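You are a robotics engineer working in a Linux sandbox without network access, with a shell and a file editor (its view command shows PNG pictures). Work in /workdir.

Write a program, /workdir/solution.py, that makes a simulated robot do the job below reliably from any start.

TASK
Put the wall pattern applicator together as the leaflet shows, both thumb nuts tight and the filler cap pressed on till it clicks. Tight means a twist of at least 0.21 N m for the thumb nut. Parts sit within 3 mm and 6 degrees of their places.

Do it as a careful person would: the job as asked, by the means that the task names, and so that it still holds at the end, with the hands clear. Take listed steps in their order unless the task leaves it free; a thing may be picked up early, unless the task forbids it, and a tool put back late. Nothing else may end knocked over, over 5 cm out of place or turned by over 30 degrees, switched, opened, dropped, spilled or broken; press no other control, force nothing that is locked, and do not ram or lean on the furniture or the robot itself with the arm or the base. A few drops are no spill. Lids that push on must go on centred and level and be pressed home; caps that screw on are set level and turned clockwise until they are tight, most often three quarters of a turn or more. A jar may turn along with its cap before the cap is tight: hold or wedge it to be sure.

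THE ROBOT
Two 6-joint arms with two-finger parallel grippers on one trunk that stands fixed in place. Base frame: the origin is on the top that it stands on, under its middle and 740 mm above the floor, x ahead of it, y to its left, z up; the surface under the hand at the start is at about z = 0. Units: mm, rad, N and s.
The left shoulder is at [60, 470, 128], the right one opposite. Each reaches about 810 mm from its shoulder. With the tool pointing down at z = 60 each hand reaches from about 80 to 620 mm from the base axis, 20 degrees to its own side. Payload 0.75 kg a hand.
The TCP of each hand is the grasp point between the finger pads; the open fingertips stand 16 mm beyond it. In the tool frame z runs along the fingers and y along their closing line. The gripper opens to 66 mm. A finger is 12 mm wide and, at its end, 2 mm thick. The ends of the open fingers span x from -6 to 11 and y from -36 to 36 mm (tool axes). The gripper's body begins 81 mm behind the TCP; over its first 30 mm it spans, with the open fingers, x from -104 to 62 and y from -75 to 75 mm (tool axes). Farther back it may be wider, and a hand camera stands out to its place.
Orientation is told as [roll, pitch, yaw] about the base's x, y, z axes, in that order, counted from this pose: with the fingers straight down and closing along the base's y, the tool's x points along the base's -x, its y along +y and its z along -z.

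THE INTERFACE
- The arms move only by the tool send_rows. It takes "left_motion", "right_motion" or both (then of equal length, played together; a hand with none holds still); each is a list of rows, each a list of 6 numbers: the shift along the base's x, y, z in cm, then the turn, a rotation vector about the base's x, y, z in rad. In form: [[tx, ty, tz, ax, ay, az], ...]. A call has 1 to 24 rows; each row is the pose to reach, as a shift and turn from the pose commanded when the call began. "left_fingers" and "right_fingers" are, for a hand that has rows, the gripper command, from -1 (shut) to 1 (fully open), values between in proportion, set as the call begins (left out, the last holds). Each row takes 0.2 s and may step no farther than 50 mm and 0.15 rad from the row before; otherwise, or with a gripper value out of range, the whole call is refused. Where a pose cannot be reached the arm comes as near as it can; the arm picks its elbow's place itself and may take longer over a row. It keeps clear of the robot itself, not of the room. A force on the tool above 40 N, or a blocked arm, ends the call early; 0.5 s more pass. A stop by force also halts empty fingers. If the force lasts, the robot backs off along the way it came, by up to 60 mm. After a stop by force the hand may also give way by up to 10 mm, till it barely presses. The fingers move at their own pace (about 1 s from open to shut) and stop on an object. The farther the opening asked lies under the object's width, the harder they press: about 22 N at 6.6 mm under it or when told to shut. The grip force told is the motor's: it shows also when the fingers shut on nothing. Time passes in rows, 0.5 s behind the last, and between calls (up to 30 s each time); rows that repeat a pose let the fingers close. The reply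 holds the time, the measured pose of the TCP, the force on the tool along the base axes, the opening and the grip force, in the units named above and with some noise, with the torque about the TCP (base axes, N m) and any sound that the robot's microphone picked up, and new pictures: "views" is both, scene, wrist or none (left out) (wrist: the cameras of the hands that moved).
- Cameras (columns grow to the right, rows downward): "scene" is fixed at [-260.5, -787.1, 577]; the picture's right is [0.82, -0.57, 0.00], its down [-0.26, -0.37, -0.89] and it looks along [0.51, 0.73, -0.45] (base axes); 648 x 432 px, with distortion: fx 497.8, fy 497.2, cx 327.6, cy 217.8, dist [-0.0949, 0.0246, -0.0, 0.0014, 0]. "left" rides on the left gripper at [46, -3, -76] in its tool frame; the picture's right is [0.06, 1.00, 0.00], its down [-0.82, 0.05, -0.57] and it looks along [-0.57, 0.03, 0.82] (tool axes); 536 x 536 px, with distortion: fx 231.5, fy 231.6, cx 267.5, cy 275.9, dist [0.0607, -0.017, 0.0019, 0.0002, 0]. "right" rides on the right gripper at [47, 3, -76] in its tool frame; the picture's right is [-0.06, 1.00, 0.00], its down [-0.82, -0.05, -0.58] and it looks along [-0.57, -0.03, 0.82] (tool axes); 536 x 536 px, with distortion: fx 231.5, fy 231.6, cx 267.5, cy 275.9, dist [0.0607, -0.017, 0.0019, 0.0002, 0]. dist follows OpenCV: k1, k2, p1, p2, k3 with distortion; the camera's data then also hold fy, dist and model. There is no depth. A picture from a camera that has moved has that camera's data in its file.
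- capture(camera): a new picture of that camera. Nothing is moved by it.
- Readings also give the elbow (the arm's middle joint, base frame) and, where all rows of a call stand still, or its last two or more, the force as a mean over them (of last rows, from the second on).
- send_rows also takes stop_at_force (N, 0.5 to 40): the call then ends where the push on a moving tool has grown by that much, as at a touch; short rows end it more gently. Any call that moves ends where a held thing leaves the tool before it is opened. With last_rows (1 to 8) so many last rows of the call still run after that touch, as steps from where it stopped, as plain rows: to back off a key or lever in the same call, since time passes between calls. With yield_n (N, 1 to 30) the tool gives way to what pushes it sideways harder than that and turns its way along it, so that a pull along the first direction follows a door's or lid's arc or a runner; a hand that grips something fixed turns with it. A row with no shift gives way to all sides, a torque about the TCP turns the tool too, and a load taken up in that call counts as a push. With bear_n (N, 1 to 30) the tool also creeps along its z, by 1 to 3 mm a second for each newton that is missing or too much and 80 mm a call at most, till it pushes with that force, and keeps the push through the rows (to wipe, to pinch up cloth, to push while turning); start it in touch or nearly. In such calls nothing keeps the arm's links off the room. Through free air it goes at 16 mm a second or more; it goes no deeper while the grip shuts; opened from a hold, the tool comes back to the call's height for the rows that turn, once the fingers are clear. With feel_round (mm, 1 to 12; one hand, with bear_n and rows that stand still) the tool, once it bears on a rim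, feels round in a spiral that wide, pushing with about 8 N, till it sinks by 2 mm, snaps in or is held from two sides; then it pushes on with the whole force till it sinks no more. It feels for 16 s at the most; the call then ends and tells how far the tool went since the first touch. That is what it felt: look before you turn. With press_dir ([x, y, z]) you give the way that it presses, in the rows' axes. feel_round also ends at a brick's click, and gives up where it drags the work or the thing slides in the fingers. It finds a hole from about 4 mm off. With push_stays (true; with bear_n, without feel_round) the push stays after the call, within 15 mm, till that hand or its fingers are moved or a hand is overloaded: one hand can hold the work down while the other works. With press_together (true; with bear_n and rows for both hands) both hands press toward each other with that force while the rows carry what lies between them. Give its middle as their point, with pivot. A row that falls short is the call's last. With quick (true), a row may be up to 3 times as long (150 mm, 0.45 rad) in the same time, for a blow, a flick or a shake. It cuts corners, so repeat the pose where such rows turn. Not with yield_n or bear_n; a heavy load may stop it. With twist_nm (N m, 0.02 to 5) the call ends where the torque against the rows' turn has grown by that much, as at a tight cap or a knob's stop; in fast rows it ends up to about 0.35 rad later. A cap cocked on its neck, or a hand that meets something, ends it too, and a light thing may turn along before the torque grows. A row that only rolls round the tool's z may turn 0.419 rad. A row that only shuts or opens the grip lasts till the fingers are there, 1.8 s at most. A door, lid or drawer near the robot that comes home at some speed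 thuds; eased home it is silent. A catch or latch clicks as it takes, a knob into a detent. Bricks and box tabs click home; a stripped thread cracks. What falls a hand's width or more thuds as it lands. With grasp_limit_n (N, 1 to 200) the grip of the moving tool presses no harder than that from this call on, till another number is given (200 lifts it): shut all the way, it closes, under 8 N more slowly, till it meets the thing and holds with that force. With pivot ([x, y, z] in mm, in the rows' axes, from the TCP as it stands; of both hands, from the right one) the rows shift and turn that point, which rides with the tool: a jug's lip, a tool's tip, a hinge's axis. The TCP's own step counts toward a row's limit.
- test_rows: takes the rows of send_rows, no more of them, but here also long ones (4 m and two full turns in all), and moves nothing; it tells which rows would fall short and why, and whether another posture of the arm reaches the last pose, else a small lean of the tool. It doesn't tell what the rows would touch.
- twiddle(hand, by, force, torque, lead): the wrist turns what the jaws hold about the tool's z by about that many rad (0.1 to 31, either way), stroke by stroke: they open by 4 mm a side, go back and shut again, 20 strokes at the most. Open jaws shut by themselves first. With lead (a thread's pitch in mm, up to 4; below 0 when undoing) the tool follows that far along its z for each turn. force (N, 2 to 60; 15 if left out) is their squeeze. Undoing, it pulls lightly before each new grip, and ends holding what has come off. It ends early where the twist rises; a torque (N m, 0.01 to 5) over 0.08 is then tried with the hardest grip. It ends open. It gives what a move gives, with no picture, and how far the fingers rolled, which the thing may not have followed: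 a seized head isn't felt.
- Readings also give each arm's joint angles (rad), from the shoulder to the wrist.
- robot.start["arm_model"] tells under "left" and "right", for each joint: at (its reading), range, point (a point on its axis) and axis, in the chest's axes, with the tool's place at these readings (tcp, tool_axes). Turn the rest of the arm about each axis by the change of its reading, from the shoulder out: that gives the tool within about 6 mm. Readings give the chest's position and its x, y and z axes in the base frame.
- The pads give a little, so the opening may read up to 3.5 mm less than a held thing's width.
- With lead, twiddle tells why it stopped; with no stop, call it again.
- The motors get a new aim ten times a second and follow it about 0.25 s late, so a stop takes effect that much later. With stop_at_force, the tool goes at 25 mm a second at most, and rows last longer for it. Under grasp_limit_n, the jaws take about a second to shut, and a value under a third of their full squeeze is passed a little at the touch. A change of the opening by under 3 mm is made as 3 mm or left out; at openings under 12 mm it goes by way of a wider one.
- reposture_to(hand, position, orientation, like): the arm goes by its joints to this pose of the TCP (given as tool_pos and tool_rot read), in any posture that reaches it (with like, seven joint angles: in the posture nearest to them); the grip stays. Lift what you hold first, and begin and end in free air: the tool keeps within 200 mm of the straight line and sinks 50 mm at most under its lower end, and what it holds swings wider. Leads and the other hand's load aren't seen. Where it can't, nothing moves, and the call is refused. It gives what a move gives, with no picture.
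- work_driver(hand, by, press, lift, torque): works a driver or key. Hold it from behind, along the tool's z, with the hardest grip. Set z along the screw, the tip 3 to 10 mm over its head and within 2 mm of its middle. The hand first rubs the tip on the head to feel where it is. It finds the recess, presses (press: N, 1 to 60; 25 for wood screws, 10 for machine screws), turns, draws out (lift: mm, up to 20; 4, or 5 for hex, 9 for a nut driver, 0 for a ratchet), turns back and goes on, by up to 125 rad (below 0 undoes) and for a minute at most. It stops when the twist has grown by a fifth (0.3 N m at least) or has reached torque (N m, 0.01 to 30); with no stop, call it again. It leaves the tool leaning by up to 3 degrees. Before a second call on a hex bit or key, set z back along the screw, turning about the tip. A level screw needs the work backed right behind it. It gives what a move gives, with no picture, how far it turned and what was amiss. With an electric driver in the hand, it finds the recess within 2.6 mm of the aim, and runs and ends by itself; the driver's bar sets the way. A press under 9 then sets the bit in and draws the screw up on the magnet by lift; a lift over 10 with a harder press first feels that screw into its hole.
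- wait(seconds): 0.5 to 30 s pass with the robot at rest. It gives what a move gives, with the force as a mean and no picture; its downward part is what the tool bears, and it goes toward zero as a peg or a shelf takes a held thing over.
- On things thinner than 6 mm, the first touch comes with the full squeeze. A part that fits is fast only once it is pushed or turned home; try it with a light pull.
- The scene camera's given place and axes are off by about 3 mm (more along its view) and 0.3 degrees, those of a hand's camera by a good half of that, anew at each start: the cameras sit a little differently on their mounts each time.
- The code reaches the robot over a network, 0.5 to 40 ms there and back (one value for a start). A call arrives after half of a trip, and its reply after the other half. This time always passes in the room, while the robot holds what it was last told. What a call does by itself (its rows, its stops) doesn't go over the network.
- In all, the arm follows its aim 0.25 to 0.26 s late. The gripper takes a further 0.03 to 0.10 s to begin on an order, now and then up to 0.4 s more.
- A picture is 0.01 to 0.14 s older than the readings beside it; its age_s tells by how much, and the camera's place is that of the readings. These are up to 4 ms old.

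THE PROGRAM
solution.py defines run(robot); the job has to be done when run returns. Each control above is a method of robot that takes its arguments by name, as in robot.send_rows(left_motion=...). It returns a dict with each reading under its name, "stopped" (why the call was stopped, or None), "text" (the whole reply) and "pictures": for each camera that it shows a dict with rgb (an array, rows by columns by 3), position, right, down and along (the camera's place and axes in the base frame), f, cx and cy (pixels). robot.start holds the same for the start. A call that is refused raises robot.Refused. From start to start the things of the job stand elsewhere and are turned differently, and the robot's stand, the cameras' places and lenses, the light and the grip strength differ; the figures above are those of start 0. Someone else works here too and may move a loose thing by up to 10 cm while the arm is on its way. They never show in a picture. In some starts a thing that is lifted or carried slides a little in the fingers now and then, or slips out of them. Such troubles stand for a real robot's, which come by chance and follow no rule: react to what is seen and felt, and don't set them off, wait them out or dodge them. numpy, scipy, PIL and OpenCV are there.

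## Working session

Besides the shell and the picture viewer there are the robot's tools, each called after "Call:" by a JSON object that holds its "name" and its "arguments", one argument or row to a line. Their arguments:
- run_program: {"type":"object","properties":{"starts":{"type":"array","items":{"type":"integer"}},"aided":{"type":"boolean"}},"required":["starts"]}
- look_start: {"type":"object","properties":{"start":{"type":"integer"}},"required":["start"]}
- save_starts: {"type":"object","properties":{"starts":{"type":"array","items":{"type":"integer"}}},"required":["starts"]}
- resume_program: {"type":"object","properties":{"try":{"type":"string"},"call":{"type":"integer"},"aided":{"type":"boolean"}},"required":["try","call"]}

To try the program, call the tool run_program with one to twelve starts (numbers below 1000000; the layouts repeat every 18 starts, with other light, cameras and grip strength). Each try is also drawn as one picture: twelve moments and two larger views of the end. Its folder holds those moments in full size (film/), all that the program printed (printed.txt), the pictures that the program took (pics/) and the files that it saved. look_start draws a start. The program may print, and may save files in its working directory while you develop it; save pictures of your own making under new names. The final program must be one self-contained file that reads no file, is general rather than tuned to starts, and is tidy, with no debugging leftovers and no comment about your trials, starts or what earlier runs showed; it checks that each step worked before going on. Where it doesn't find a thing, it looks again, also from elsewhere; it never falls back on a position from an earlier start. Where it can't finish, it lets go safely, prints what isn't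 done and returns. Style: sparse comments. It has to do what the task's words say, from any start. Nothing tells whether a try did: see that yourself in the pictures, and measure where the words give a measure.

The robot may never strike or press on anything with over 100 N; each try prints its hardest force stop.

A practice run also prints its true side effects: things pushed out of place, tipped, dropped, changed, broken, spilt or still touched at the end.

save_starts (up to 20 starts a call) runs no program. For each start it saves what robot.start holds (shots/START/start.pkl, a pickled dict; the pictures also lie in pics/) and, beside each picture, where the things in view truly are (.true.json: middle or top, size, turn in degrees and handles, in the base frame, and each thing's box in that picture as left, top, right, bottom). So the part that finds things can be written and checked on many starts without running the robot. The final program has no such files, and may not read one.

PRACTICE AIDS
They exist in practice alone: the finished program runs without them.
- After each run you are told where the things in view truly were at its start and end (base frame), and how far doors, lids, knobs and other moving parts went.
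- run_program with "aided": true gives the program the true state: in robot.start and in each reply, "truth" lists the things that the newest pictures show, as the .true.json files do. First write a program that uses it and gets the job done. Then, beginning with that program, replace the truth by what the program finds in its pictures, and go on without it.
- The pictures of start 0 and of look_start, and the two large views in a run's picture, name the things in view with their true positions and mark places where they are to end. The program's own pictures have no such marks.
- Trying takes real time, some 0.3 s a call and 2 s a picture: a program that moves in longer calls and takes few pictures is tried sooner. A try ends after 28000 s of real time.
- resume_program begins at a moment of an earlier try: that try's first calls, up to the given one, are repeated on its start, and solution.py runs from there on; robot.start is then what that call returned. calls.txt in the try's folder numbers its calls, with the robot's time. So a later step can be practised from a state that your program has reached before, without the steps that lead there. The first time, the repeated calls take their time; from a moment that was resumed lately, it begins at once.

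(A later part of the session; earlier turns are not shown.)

Call:
{"name": "run_program", "arguments": {
  "starts": [249,254,255,256,257,258,259,260,261,262],
  "aided": true
}}

```text
start 249: the program ran to its end; ended at 2183 s after 1122 calls; force stops 0; side effects: none; picture: runs/032_start249/film.png
truly, at the start (base frame, mm): bearing block middle [554.0, -106.0, 13.0], turned -49.0 degrees; bearing block middle [142.0, 112.0, 13.0], turned 179.0 degrees; bearing block middle [391.0, -207.0, 13.0], turned 109.0 degrees; bearing block middle [378.0, -453.0, 13.0], turned -135.0 degrees; bearing block middle [328.0, -90.0, 13.0], turned -56.0 degrees; bearing block middle [454.0, -68.0, 13.0], turned 44.0 degrees; pattern roller middle [350.0, 375.0, 40.0], turned -90.0 degrees; sponge roller middle [440.0, 375.0, 40.0], turned -90.0 degrees; scoop roller middle [260.0, 375.0, 40.0], turned -90.0 degrees; keeper bar middle [381.0, -395.0, 5.0], turned 78.0 degrees; keeper bar middle [143.0, -325.0, 5.0], turned -134.0 degrees; paint wiper middle [461.0, -210.0, 28.0], turned -90.0 degrees; thumb nut middle [105.0, 12.0, 8.0], turned 90.0 degrees; thumb nut middle [260.0, -83.0, 8.0], turned -172.0 degrees; filler cap middle [383.0, -151.0, 8.0], turned -28.0 degrees; applicator frame middle [387.0, 80.0, 48.0], turned -90.0 degrees
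truly, at the end (base frame, mm): bearing block middle [264.0, 187.0, 57.0], turned 90.0 degrees; pattern roller middle [263.0, 81.0, 61.0], turned -90.0 degrees; sponge roller middle [314.0, 81.0, 61.0], turned -90.0 degrees; scoop roller middle [367.0, 80.0, 61.0], turned -90.0 degrees; keeper bar middle [314.0, -27.0, 75.0], turned -90.0 degrees; keeper bar middle [315.0, 187.0, 75.0], turned -90.0 degrees; paint wiper middle [402.0, 80.0, 63.0], turned -90.0 degrees; thumb nut middle [289.0, 187.0, 88.0], turned 40.0 degrees; concealed hinge middle [283.0, -587.0, 26.0], turned -90.0 degrees; concealed hinge middle [283.0, -493.0, 26.0], turned -90.0 degrees; hinge damper middle [400.0, -540.0, 11.0], turned -90.0 degrees; hinge damper middle [400.0, -600.0, 11.0], turned -90.0 degrees; arm cover middle [465.0, -540.0, 7.0], turned -90.0 degrees; arm cover middle [465.0, -600.0, 7.0], turned -90.0 degrees; spice cupboard door middle [400.0, -860.0, 18.0], turned -90.0 degrees

start 254: the program ran to its end; ended at 2190 s after 1074 calls; force stops 0; side effects: none; picture: runs/032_start254/film.png
truly, at the start (base frame, mm): bearing block middle [410.0, -193.0, 13.0], turned -118.0 degrees; bearing block middle [159.0, 9.0, 13.0], turned 16.0 degrees; bearing block middle [127.0, -95.0, 13.0], turned 21.0 degrees; bearing block middle [147.0, -199.0, 13.0], turned -17.0 degrees; bearing block middle [207.0, -182.0, 13.0], turned -113.0 degrees; bearing block middle [294.0, -358.0, 13.0], turned 128.0 degrees; pattern roller middle [350.0, 275.0, 40.0], turned -90.0 degrees; sponge roller middle [440.0, 275.0, 40.0], turned -90.0 degrees; scoop roller middle [260.0, 275.0, 40.0], turned -90.0 degrees; keeper bar middle [177.0, -285.0,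 5.0], turned 95.0 degrees; keeper bar middle [384.0, -491.0, 5.0], turned 80.0 degrees; paint wiper middle [461.0, -310.0, 28.0], turned -90.0 degrees; thumb nut middle [374.0, -306.0, 8.0], turned 30.0 degrees; thumb nut middle [400.0, -249.0, 8.0], turned 137.0 degrees; filler cap middle [520.0, -392.0, 8.0], turned 30.0 degrees; applicator frame middle [387.0, -20.0, 48.0], turned -90.0 degrees
truly, at the end (base frame, mm): bearing block middle [366.0, 87.0, 57.0], turned 90.0 degrees; bearing block middle [262.0, 87.0, 57.0], turned 90.0 degrees; pattern roller middle [263.0, -20.0, 61.0], turned -90.0 degrees; sponge roller middle [315.0, -20.0, 61.0], turned -90.0 degrees; scoop roller middle [366.0, -19.0, 61.0], turned -90.0 degrees; keeper bar middle [315.0, 87.0, 75.0], turned -89.0 degrees; keeper bar middle [314.0, -127.0, 75.0], turned 90.0 degrees; paint wiper middle [400.0, -19.0, 63.0], turned -90.0 degrees; thumb nut middle [288.0, -126.0, 88.0], turned -10.0 degrees; thumb nut middle [289.0, 88.0, 88.0], turned 156.0 degrees; concealed hinge middle [283.0, -593.0, 26.0], turned -90.0 degrees; concealed hinge middle [283.0, -687.0, 26.0], turned -90.0 degrees; hinge damper middle [400.0, -640.0, 11.0], turned -90.0 degrees; hinge damper middle [400.0, -700.0, 11.0], turned -90.0 degrees; arm cover middle [465.0, -640.0, 7.0], turned -90.0 degrees; arm cover middle [465.0, -700.0, 7.0], turned -90.0 degrees
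FAILED bearing block it is out of reach

start 255: the program ran to its end; ended at 1724 s after 899 calls; force stops 0; side effects: none; picture: runs/032_start255/film.png
truly, at the start (base frame, mm): bearing block middle [357.0, -97.0, 13.0], turned 49.0 degrees; bearing block middle [136.0, -375.0, 13.0], turned -124.0 degrees; bearing block middle [361.0, -305.0, 13.0], turned 160.0 degrees; bearing block middle [23.0, -191.0, 13.0], turned 79.0 degrees; bearing block middle [151.0, -208.0, 13.0], turned -150.0 degrees; bearing block middle [329.0, -153.0, 13.0], turned 160.0 degrees; pattern roller middle [300.0, 375.0, 40.0], turned -90.0 degrees; sponge roller middle [390.0, 375.0, 40.0], turned -90.0 degrees; scoop roller middle [210.0, 375.0, 40.0], turned -90.0 degrees; keeper bar middle [253.0, -294.0, 13.0], turned -86.0 degrees; keeper bar middle [262.0, -142.0, 5.0], turned -154.0 degrees; paint wiper middle [519.0, -100.0, 5.0], turned -86.0 degrees; thumb nut middle [341.0, -209.0, 8.0], turned 22.0 degrees; thumb nut middle [29.0, -107.0, 8.0], turned -104.0 degrees; filler cap middle [100.0, -321.0, 8.0], turned -66.0 degrees; applicator frame middle [337.0, 80.0, 48.0], turned -90.0 degrees
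truly, at the end (base frame, mm): bearing block middle [213.0, -27.0, 57.0], turned 90.0 degrees; bearing block middle [316.0, -27.0, 57.0], turned 90.0 degrees; bearing block middle [265.0, -28.0, 57.0], turned -90.0 degrees; bearing block middle [213.0, 187.0, 57.0], turned -90.0 degrees; pattern roller middle [213.0, 80.0, 61.0], turned -90.0 degrees; sponge roller middle [265.0, 79.0, 61.0], turned -90.0 degrees; scoop roller middle [316.0, 79.0, 61.0], turned -90.0 degrees; keeper bar middle [266.0, -27.0, 75.0], turned -90.0 degrees; keeper bar middle [265.0, 186.0, 75.0], turned -90.0 degrees; paint wiper middle [350.0, 80.0, 63.0], turned -90.0 degrees; thumb nut middle [239.0, -27.0, 88.0], turned -147.0 degrees; thumb nut middle [239.0, 187.0, 88.0], turned 168.0 degrees; filler cap middle [385.0, 30.0, 64.0], turned 116.0 degrees; concealed hinge middle [233.0, -587.0, 26.0], turned -90.0 degrees; concealed hinge middle [233.0, -493.0, 26.0], turned -90.0 degrees; hinge damper middle [350.0, -540.0, 11.0], turned -90.0 degrees

start 256: the program ran to its end; ended at 2254 s after 1185 calls; force stops 9, the hardest at 50 N; side effects: door leaflet was pushed out of place; dr hinge1 was pushed out of place; picture: runs/032_start256/film.png
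truly, at the start (base frame, mm): bearing block middle [289.0, -99.0, 13.0], turned 119.0 degrees; bearing block middle [361.0, -121.0, 13.0], turned -175.0 degrees; bearing block middle [162.0, 13.0, 13.0], turned -80.0 degrees; bearing block middle [216.0, -251.0, 13.0], turned 21.0 degrees; bearing block middle [117.0, 16.0, 13.0], turned 84.0 degrees; pattern roller middle [351.0, 375.0, 40.0], turned -90.0 degrees; sponge roller middle [441.0, 375.0, 40.0], turned -90.0 degrees; scoop roller middle [261.0, 375.0, 40.0], turned -90.0 degrees; keeper bar middle [364.0, -269.0, 13.0], turned -70.0 degrees; keeper bar middle [268.0, -387.0, 5.0], turned -75.0 degrees; paint wiper middle [461.0, -210.0, 28.0], turned -90.0 degrees; thumb nut middle [189.0, -125.0, 8.0], turned 104.0 degrees; thumb nut middle [524.0, -278.0, 8.0], turned 178.0 degrees; filler cap middle [624.0, -49.0, 8.0], turned -54.0 degrees; applicator frame middle [387.0, 80.0, 48.0], turned -90.0 degrees; concealed hinge middle [282.0, -493.0, 26.0], turned -90.0 degrees
truly, at the end (base frame, mm): bearing block middle [367.0, -26.0, 57.0], turned 90.0 degrees; bearing block middle [367.0, 188.0, 57.0], turned -90.0 degrees; bearing block middle [314.0, 188.0, 57.0], turned 90.0 degrees; bearing block middle [263.0, -27.0, 57.0], turned -90.0 degrees; pattern roller middle [263.0, 81.0, 61.0], turned 90.0 degrees; sponge roller middle [314.0, 80.0, 61.0], turned -90.0 degrees; scoop roller middle [367.0, 80.0, 61.0], turned -90.0 degrees; keeper bar middle [314.0, 188.0, 75.0], turned 90.0 degrees; keeper bar middle [314.0, -27.0, 75.0], turned -90.0 degrees; paint wiper middle [399.0, 81.0, 63.0], turned -90.0 degrees; thumb nut middle [288.0, 188.0, 88.0], turned 98.0 degrees; thumb nut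 middle [288.0, -26.0, 88.0], turned 97.0 degrees; filler cap middle [434.0, 31.0, 64.0], turned -8.0 degrees; concealed hinge middle [282.0, -493.0, 26.0], turned -90.0 degrees; hinge damper middle [400.0, -540.0, 11.0], turned -90.0 degrees; hinge damper middle [400.0, -600.0, 11.0], turned -90.0 degrees
FAILED wiper stopped in row 4 (right hand): the force on the tool passed its limit at 45 N (the readings are from after the stop); the commanded pose is now the measured one

start 257: the program ran to its end; ended at 2705 s after 1361 calls; force stops 0; side effects: dr cover1 tipped; dr cover1 was pushed out of place; picture: runs/032_start257/film.png
truly, at the start (base frame, mm): bearing block middle [291.0, -212.0, 13.0], turned 69.0 degrees; bearing block middle [504.0, -348.0, 13.0], turned 93.0 degrees; bearing block middle [409.0, -108.0, 13.0], turned -55.0 degrees; bearing block middle [99.0, 36.0, 13.0], turned -20.0 degrees; bearing block middle [520.0, -79.0, 13.0], turned 94.0 degrees; bearing block middle [416.0, -231.0, 13.0], turned -9.0 degrees; pattern roller middle [350.0, 375.0, 40.0], turned -90.0 degrees; sponge roller middle [440.0, 375.0, 40.0], turned -90.0 degrees; scoop roller middle [260.0, 375.0, 40.0], turned -90.0 degrees; keeper bar middle [102.0, -193.0, 5.0], turned 160.0 degrees; keeper bar middle [347.0, -337.0, 9.0], turned 9.0 degrees; paint wiper middle [461.0, -210.0, 28.0], turned -90.0 degrees; thumb nut middle [349.0, -94.0, 8.0], turned -47.0 degrees; thumb nut middle [194.0, -308.0, 8.0], turned -124.0 degrees; filler cap middle [270.0, -107.0, 8.0], turned 139.0 degrees; applicator frame middle [387.0, 80.0, 48.0], turned -90.0 degrees
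truly, at the end (base frame, mm): bearing block middle [367.0, -27.0, 57.0], turned 90.0 degrees; bearing block middle [367.0, 187.0, 57.0], turned 90.0 degrees; bearing block middle [315.0, 187.0, 57.0], turned 90.0 degrees; bearing block middle [263.0, 187.0, 57.0], turned 90.0 degrees; bearing block middle [314.0, -27.0, 57.0], turned -90.0 degrees; pattern roller middle [263.0, 80.0, 61.0], turned -90.0 degrees; sponge roller middle [315.0, 79.0, 61.0], turned -90.0 degrees; scoop roller middle [367.0, 79.0, 61.0], turned -90.0 degrees; keeper bar middle [315.0, 187.0, 75.0], turned 90.0 degrees; keeper bar middle [315.0, -27.0, 75.0], turned -89.0 degrees; paint wiper middle [399.0, 79.0, 63.0], turned -90.0 degrees; thumb nut middle [288.0, 187.0, 88.0], turned -65.0 degrees; thumb nut middle [288.0, -27.0, 88.0], turned -169.0 degrees; filler cap middle [434.0, 30.0, 64.0], turned 169.0 degrees; concealed hinge middle [283.0, -587.0, 26.0], turned -90.0 degrees; concealed hinge middle [283.0, -493.0, 26.0], turned -90.0 degrees
FAILED bearing block the arm fell short

start 258: the program ran to its end; ended at 2051 s after 1085 calls; force stops 0; side effects: none; picture: runs/032_start258/film.png
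truly, at the start (base frame, mm): bearing block middle [184.0, -252.0, 13.0], turned 96.0 degrees; bearing block middle [231.0, -230.0, 13.0], turned 175.0 degrees; bearing block middle [143.0, -279.0, 13.0], turned 14.0 degrees; bearing block middle [323.0, -238.0, 13.0], turned -48.0 degrees; bearing block middle [223.0, -271.0, 13.0], turned 42.0 degrees; bearing block middle [475.0, -140.0, 13.0], turned 113.0 degrees; pattern roller middle [301.0, 325.0, 40.0], turned -90.0 degrees; sponge roller middle [391.0, 325.0, 40.0], turned -90.0 degrees; scoop roller middle [211.0, 325.0, 40.0], turned -90.0 degrees; keeper bar middle [95.0, 124.0, 5.0], turned 133.0 degrees; keeper bar middle [72.0, -205.0, 5.0], turned 72.0 degrees; paint wiper middle [578.0, -166.0, 5.0], turned 103.0 degrees; thumb nut middle [332.0, -172.0, 8.0], turned -57.0 degrees; thumb nut middle [365.0, -440.0, 8.0], turned 163.0 degrees; filler cap middle [111.0, -9.0, 8.0], turned 16.0 degrees; applicator frame middle [337.0, 30.0, 48.0], turned -90.0 degrees
truly, at the end (base frame, mm): bearing block middle [264.0, -78.0, 57.0], turned 90.0 degrees; bearing block middle [212.0, -78.0, 57.0], turned -90.0 degrees; bearing block middle [212.0, 136.0, 57.0], turned 90.0 degrees; bearing block middle [316.0, -78.0, 57.0], turned -90.0 degrees; pattern roller middle [212.0, 30.0, 61.0], turned -90.0 degrees; sponge roller middle [264.0, 30.0, 61.0], turned -90.0 degrees; scoop roller middle [316.0, 28.0, 61.0], turned -90.0 degrees; keeper bar middle [264.0, 136.0, 75.0], turned 90.0 degrees; keeper bar middle [265.0, -77.0, 75.0], turned -89.0 degrees; paint wiper middle [350.0, 29.0, 63.0], turned 90.0 degrees; thumb nut middle [238.0, 136.0, 88.0], turned 26.0 degrees; thumb nut middle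 [238.0, -78.0, 88.0], turned -147.0 degrees; filler cap middle [384.0, -21.0, 64.0], turned -97.0 degrees; concealed hinge middle [232.0, -543.0, 26.0], turned -90.0 degrees; concealed hinge middle [232.0, -637.0, 26.0], turned -90.0 degrees; hinge damper middle [350.0, -590.0, 11.0], turned -90.0 degrees

start 259: the program ran to its end; ended at 3302 s after 1641 calls; force stops 4, the hardest at 44 N; side effects: pr nut1 is still touched; picture: runs/032_start259/film.png
truly, at the start (base frame, mm): bearing block middle [253.0, -86.0, 13.0], turned 177.0 degrees; bearing block middle [115.0, 42.0, 13.0], turned -134.0 degrees; bearing block middle [132.0, 176.0, 13.0], turned 97.0 degrees; bearing block middle [459.0, -34.0, 13.0], turned -96.0 degrees; bearing block middle [115.0, -5.0, 13.0], turned -57.0 degrees; bearing block middle [57.0, 150.0, 13.0], turned -20.0 degrees; pattern roller middle [300.0, 425.0, 40.0], turned -90.0 degrees; sponge roller middle [390.0, 425.0, 40.0], turned -90.0 degrees; scoop roller middle [210.0, 425.0, 40.0], turned -90.0 degrees; keeper bar middle [80.0, -85.0, 5.0], turned -103.0 degrees; keeper bar middle [105.0, -215.0, 5.0], turned 173.0 degrees; paint wiper middle [360.0, -207.0, 5.0], turned -88.0 degrees; thumb nut middle [608.0, -14.0, 8.0], turned 52.0 degrees; thumb nut middle [262.0, -234.0, 8.0], turned 12.0 degrees; filler cap middle [236.0, -145.0, 8.0], turned -99.0 degrees; applicator frame middle [337.0, 130.0, 48.0], turned -90.0 degrees
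truly, at the end (base frame, mm): bearing block middle [265.0, 236.0, 57.0], turned 90.0 degrees; bearing block middle [317.0, 236.0, 57.0], turned 90.0 degrees; bearing block middle [317.0, 22.0, 57.0], turned -90.0 degrees; bearing block middle [265.0, 22.0, 57.0], turned 90.0 degrees; bearing block middle [273.0, 208.0, 21.0], turned -160.0 degrees; pattern roller middle [212.0, 130.0, 61.0], turned -90.0 degrees; sponge roller middle [264.0, 130.0, 61.0], turned -90.0 degrees; scoop roller middle [316.0, 129.0, 61.0], turned -90.0 degrees; keeper bar middle [265.0, 236.0, 75.0], turned -90.0 degrees; keeper bar middle [264.0, 22.0, 75.0], turned 89.0 degrees; paint wiper middle [350.0, 130.0, 63.0], turned -90.0 degrees; thumb nut middle [239.0, 236.0, 88.0], turned 129.0 degrees; thumb nut middle [239.0, 22.0, 89.0], turned 144.0 degrees; filler cap middle [236.0, -145.0, 8.0], turned -99.0 degrees; applicator frame middle [337.0, 130.0, 48.0], turned -90.0 degrees; applicator leaflet middle [580.0, 401.0, 133.0], turned -91.0 degrees
FAILED bearing block it slipped out of the fingers
FAILED bearing block it is out of reach

start 260: the program ran to its end; ended at 2733 s after 1281 calls; force stops 0; side effects: dr damper0 tipped; dr damper1 tipped; dr damper1 was pushed out of place; dr damper0 was pushed out of place; picture: runs/032_start260/film.png
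truly, at the start (base frame, mm): bearing block middle [397.0, -332.0, 13.0], turned 156.0 degrees; bearing block middle [357.0, -106.0, 13.0], turned -115.0 degrees; bearing block middle [290.0, -168.0, 13.0], turned 59.0 degrees; bearing block middle [294.0, -350.0, 13.0], turned 91.0 degrees; bearing block middle [337.0, -384.0, 13.0], turned -109.0 degrees; pattern roller middle [350.0, 375.0, 40.0], turned -90.0 degrees; sponge roller middle [440.0, 375.0, 40.0], turned -90.0 degrees; scoop roller middle [260.0, 375.0, 40.0], turned -90.0 degrees; keeper bar middle [121.0, -90.0, 5.0], turned -79.0 degrees; keeper bar middle [325.0, -254.0, 11.0], turned 72.0 degrees; paint wiper middle [561.0, -281.0, 5.0], turned -111.0 degrees; thumb nut middle [384.0, -173.0, 8.0], turned 37.0 degrees; thumb nut middle [142.0, -160.0, 8.0], turned -98.0 degrees; filler cap middle [202.0, -212.0, 8.0], turned -52.0 degrees; applicator frame middle [387.0, 80.0, 48.0], turned -90.0 degrees; concealed hinge middle [283.0, -493.0, 26.0], turned -90.0 degrees
truly, at the end (base frame, mm): bearing block middle [366.0, -27.0, 57.0], turned -90.0 degrees; bearing block middle [314.0, 187.0, 57.0], turned -90.0 degrees; bearing block middle [263.0, 186.0, 57.0], turned -90.0 degrees; bearing block middle [367.0, 187.0, 57.0], turned -90.0 degrees; bearing block middle [314.0, -27.0, 57.0], turned -90.0 degrees; pattern roller middle [263.0, 79.0, 61.0], turned -90.0 degrees; sponge roller middle [314.0, 79.0, 61.0], turned -90.0 degrees; scoop roller middle [367.0, 79.0, 61.0], turned -90.0 degrees; keeper bar middle [315.0, 187.0, 75.0], turned 90.0 degrees; keeper bar middle [314.0, -27.0, 76.0], turned 91.0 degrees; paint wiper middle [402.0, 79.0, 63.0], turned -90.0 degrees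; thumb nut middle [288.0, 187.0, 88.0], turned 141.0 degrees; thumb nut middle [289.0, -27.0, 87.0], turned -127.0 degrees; filler cap middle [435.0, 30.0, 64.0], turned -85.0 degrees; concealed hinge middle [283.0, -587.0, 26.0], turned -90.0 degrees; concealed hinge middle [283.0, -493.0, 26.0], turned -90.0 degrees
FAILED bearing block it is not where it was

start 261: the program ran to its end; ended at 1451 s after 799 calls; force stops 0; side effects: none; picture: runs/032_start261/film.png
truly, at the start (base frame, mm): bearing block middle [83.0, -38.0, 13.0], turned -145.0 degrees; bearing block middle [329.0, -415.0, 13.0], turned 113.0 degrees; bearing block middle [4.0, -313.0, 13.0], turned -132.0 degrees; bearing block middle [202.0, -244.0, 13.0], turned 3.0 degrees; bearing block middle [130.0, -44.0, 13.0], turned 37.0 degrees; bearing block middle [104.0, -86.0, 13.0], turned -11.0 degrees; pattern roller middle [301.0, 225.0, 40.0], turned -90.0 degrees; sponge roller middle [390.0, 225.0, 40.0], turned -90.0 degrees; scoop roller middle [210.0, 225.0, 40.0], turned -90.0 degrees; keeper bar middle [60.0, -261.0, 5.0], turned 77.0 degrees; keeper bar middle [350.0, -511.0, 5.0], turned -6.0 degrees; paint wiper middle [478.0, -314.0, 5.0], turned 98.0 degrees; thumb nut middle [331.0, -259.0, 8.0], turned -84.0 degrees; thumb nut middle [252.0, -409.0, 8.0], turned -74.0 degrees; filler cap middle [279.0, -288.0, 8.0], turned 69.0 degrees; applicator frame middle [337.0, -70.0, 48.0], turned -90.0 degrees
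truly, at the end (base frame, mm): bearing block middle [265.0, 37.0, 57.0], turned -90.0 degrees; bearing block middle [317.0, 37.0, 57.0], turned 90.0 degrees; bearing block middle [213.0, 38.0, 57.0], turned 90.0 degrees; pattern roller middle [212.0, -68.0, 61.0], turned -90.0 degrees; sponge roller middle [265.0, -70.0, 61.0], turned -90.0 degrees; scoop roller middle [317.0, -69.0, 61.0], turned -90.0 degrees; keeper bar middle [265.0, 37.0, 75.0], turned -90.0 degrees; keeper bar middle [240.0, -164.0, 81.0], turned 90.0 degrees; paint wiper middle [350.0, -69.0, 63.0], turned 90.0 degrees; thumb nut middle [331.0, -261.0, 8.0], turned -87.0 degrees; thumb nut middle [252.0, -409.0, 8.0], turned -74.0 degrees; filler cap middle [279.0, -288.0, 8.0], turned 69.0 degrees; concealed hinge middle [233.0, -643.0, 26.0], turned -90.0 degrees; hinge damper middle [350.0, -690.0, 11.0], turned -90.0 degrees; concealed hinge middle [233.0, -737.0, 26.0], turned -90.0 degrees; hinge damper middle [350.0, -750.0, 11.0], turned -90.0 degrees
FAILED keeper bar the arm fell short
FAILED thumb nut the arm fell short
FAILED thumb nut the arm fell short
FAILED filler cap the arm fell short

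start 262: the program ran to its end; ended at 2721 s after 1315 calls; force stops 2, the hardest at 41 N; side effects: pr nut1 on the floor; picture: runs/032_start262/film.png
truly, at the start (base frame, mm): bearing block middle [105.0, -278.0, 13.0], turned 50.0 degrees; bearing block middle [163.0, 30.0, 13.0], turned -74.0 degrees; bearing block middle [351.0, -174.0, 13.0], turned 80.0 degrees; bearing block middle [329.0, -122.0, 13.0], turned -37.0 degrees; bearing block middle [245.0, -267.0, 13.0], turned -179.0 degrees; bearing block middle [272.0, -188.0, 13.0], turned -38.0 degrees; pattern roller middle [350.0, 375.0, 40.0], turned -90.0 degrees; sponge roller middle [440.0, 375.0, 40.0], turned -90.0 degrees; scoop roller middle [260.0, 375.0, 40.0], turned -90.0 degrees; keeper bar middle [389.0, -383.0, 5.0], turned 164.0 degrees; keeper bar middle [159.0, -128.0, 5.0], turned -40.0 degrees; paint wiper middle [461.0, -210.0, 28.0], turned -90.0 degrees; thumb nut middle [275.0, -99.0, 8.0], turned -136.0 degrees; thumb nut middle [628.0, -205.0, 8.0], turned 89.0 degrees; applicator frame middle [387.0, 80.0, 48.0], turned -90.0 degrees; concealed hinge middle [283.0, -493.0, 26.0], turned -90.0 degrees
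truly, at the end (base frame, mm): bearing block middle [263.0, 187.0, 57.0], turned -90.0 degrees; pattern roller middle [263.0, 80.0, 61.0], turned -90.0 degrees; sponge roller middle [314.0, 79.0, 61.0], turned -90.0 degrees; scoop roller middle [367.0, 79.0, 61.0], turned 90.0 degrees; keeper bar middle [316.0, -27.0, 75.0], turned 90.0 degrees; keeper bar middle [315.0, 187.0, 75.0], turned 91.0 degrees; paint wiper middle [400.0, 79.0, 63.0], turned -90.0 degrees; thumb nut middle [289.0, 187.0, 88.0], turned -126.0 degrees; concealed hinge middle [283.0, -587.0, 26.0], turned -90.0 degrees; concealed hinge middle [283.0, -493.0, 26.0], turned -90.0 degrees; hinge damper middle [398.0, -548.0, 11.0], turned -90.0 degrees; hinge damper middle [400.0, -600.0, 11.0], turned -90.0 degrees; arm cover middle [465.0, -540.0, 7.0], turned -90.0 degrees; arm cover middle [465.0, -600.0, 7.0], turned -90.0 degrees; spice cupboard door middle [400.0, -860.0, 18.0], turned -90.0 degrees
FAILED bearing block stopped in row 8 (right hand): the force on the tool passed its limit at 40 N (the readings are from after the stop); the commanded pose is now the measured one
FAILED thumb nut it is not where it was
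```

```bash
cd /workdir; ls; wc -l p/*.py
```

```text
a1.py
a2.py
a3.py
a4.py
a5.py
a6.py
base0.py
build.py
c10.py
c11.py
c12.py
c2.py
c3.py
c4.py
c5.py
c6.py
c7.py
c8.py
c9.py
cache.py
cal.py
cam_004_start0.pkl
cam_006_start0.pkl
cam_006_start13.pkl
dev0.py
dev1.py
dev2.py
dev3.py
dev_a.py
dev_b.py
dev_c.py
dev_d.py
dev_h.py
dev_m.py
dev_n.py
dev_s.py
dev_state.py
dev_t.py
e1.py
e2.py
e3.py
e4.py
e5.py
e6.py
en.py
eng.py
fs.py
lg.py
logs.py
m10.py
m11.py
m12.py
m13.py
m14.py
m15.py
m16.py
m17.py
m18.py
m19.py
m20.py
m21.py
m22.py
m23.py
m24.py
m25.py
m26.py
m27.py
m28.py
m29.py
m3.py
m30.py
m31.py
m32.py
m33.py
m34.py
m35.py
m9.py
mem.txt
mock.py
mock2.py
mont.py
mp.py
nb.py
off.py
old
p
p_v1
pics
plot.py
rl.py
rp.py
runs
sag.py
sh.py
shots
sight_014_start0.pkl
solution.py
src.py
st.py
start0
state.py
sub.py
t1.py
t2.py
t3.py
t4.py
t5.py
t6.py
t7.py
t8.py
t9.py
th.py
top.py
tx.py
v
z.py
  142 p/0_base.py
  213 p/1_arm.py
  345 p/2_view.py
  111 p/3_parts.py
   99 p/4_calib.py
  185 p/5_plan.py
  144 p/6_find.py
  345 p/7_job.py
  417 p/7_job2.py
   17 p/8_run.py
 2018 total
```

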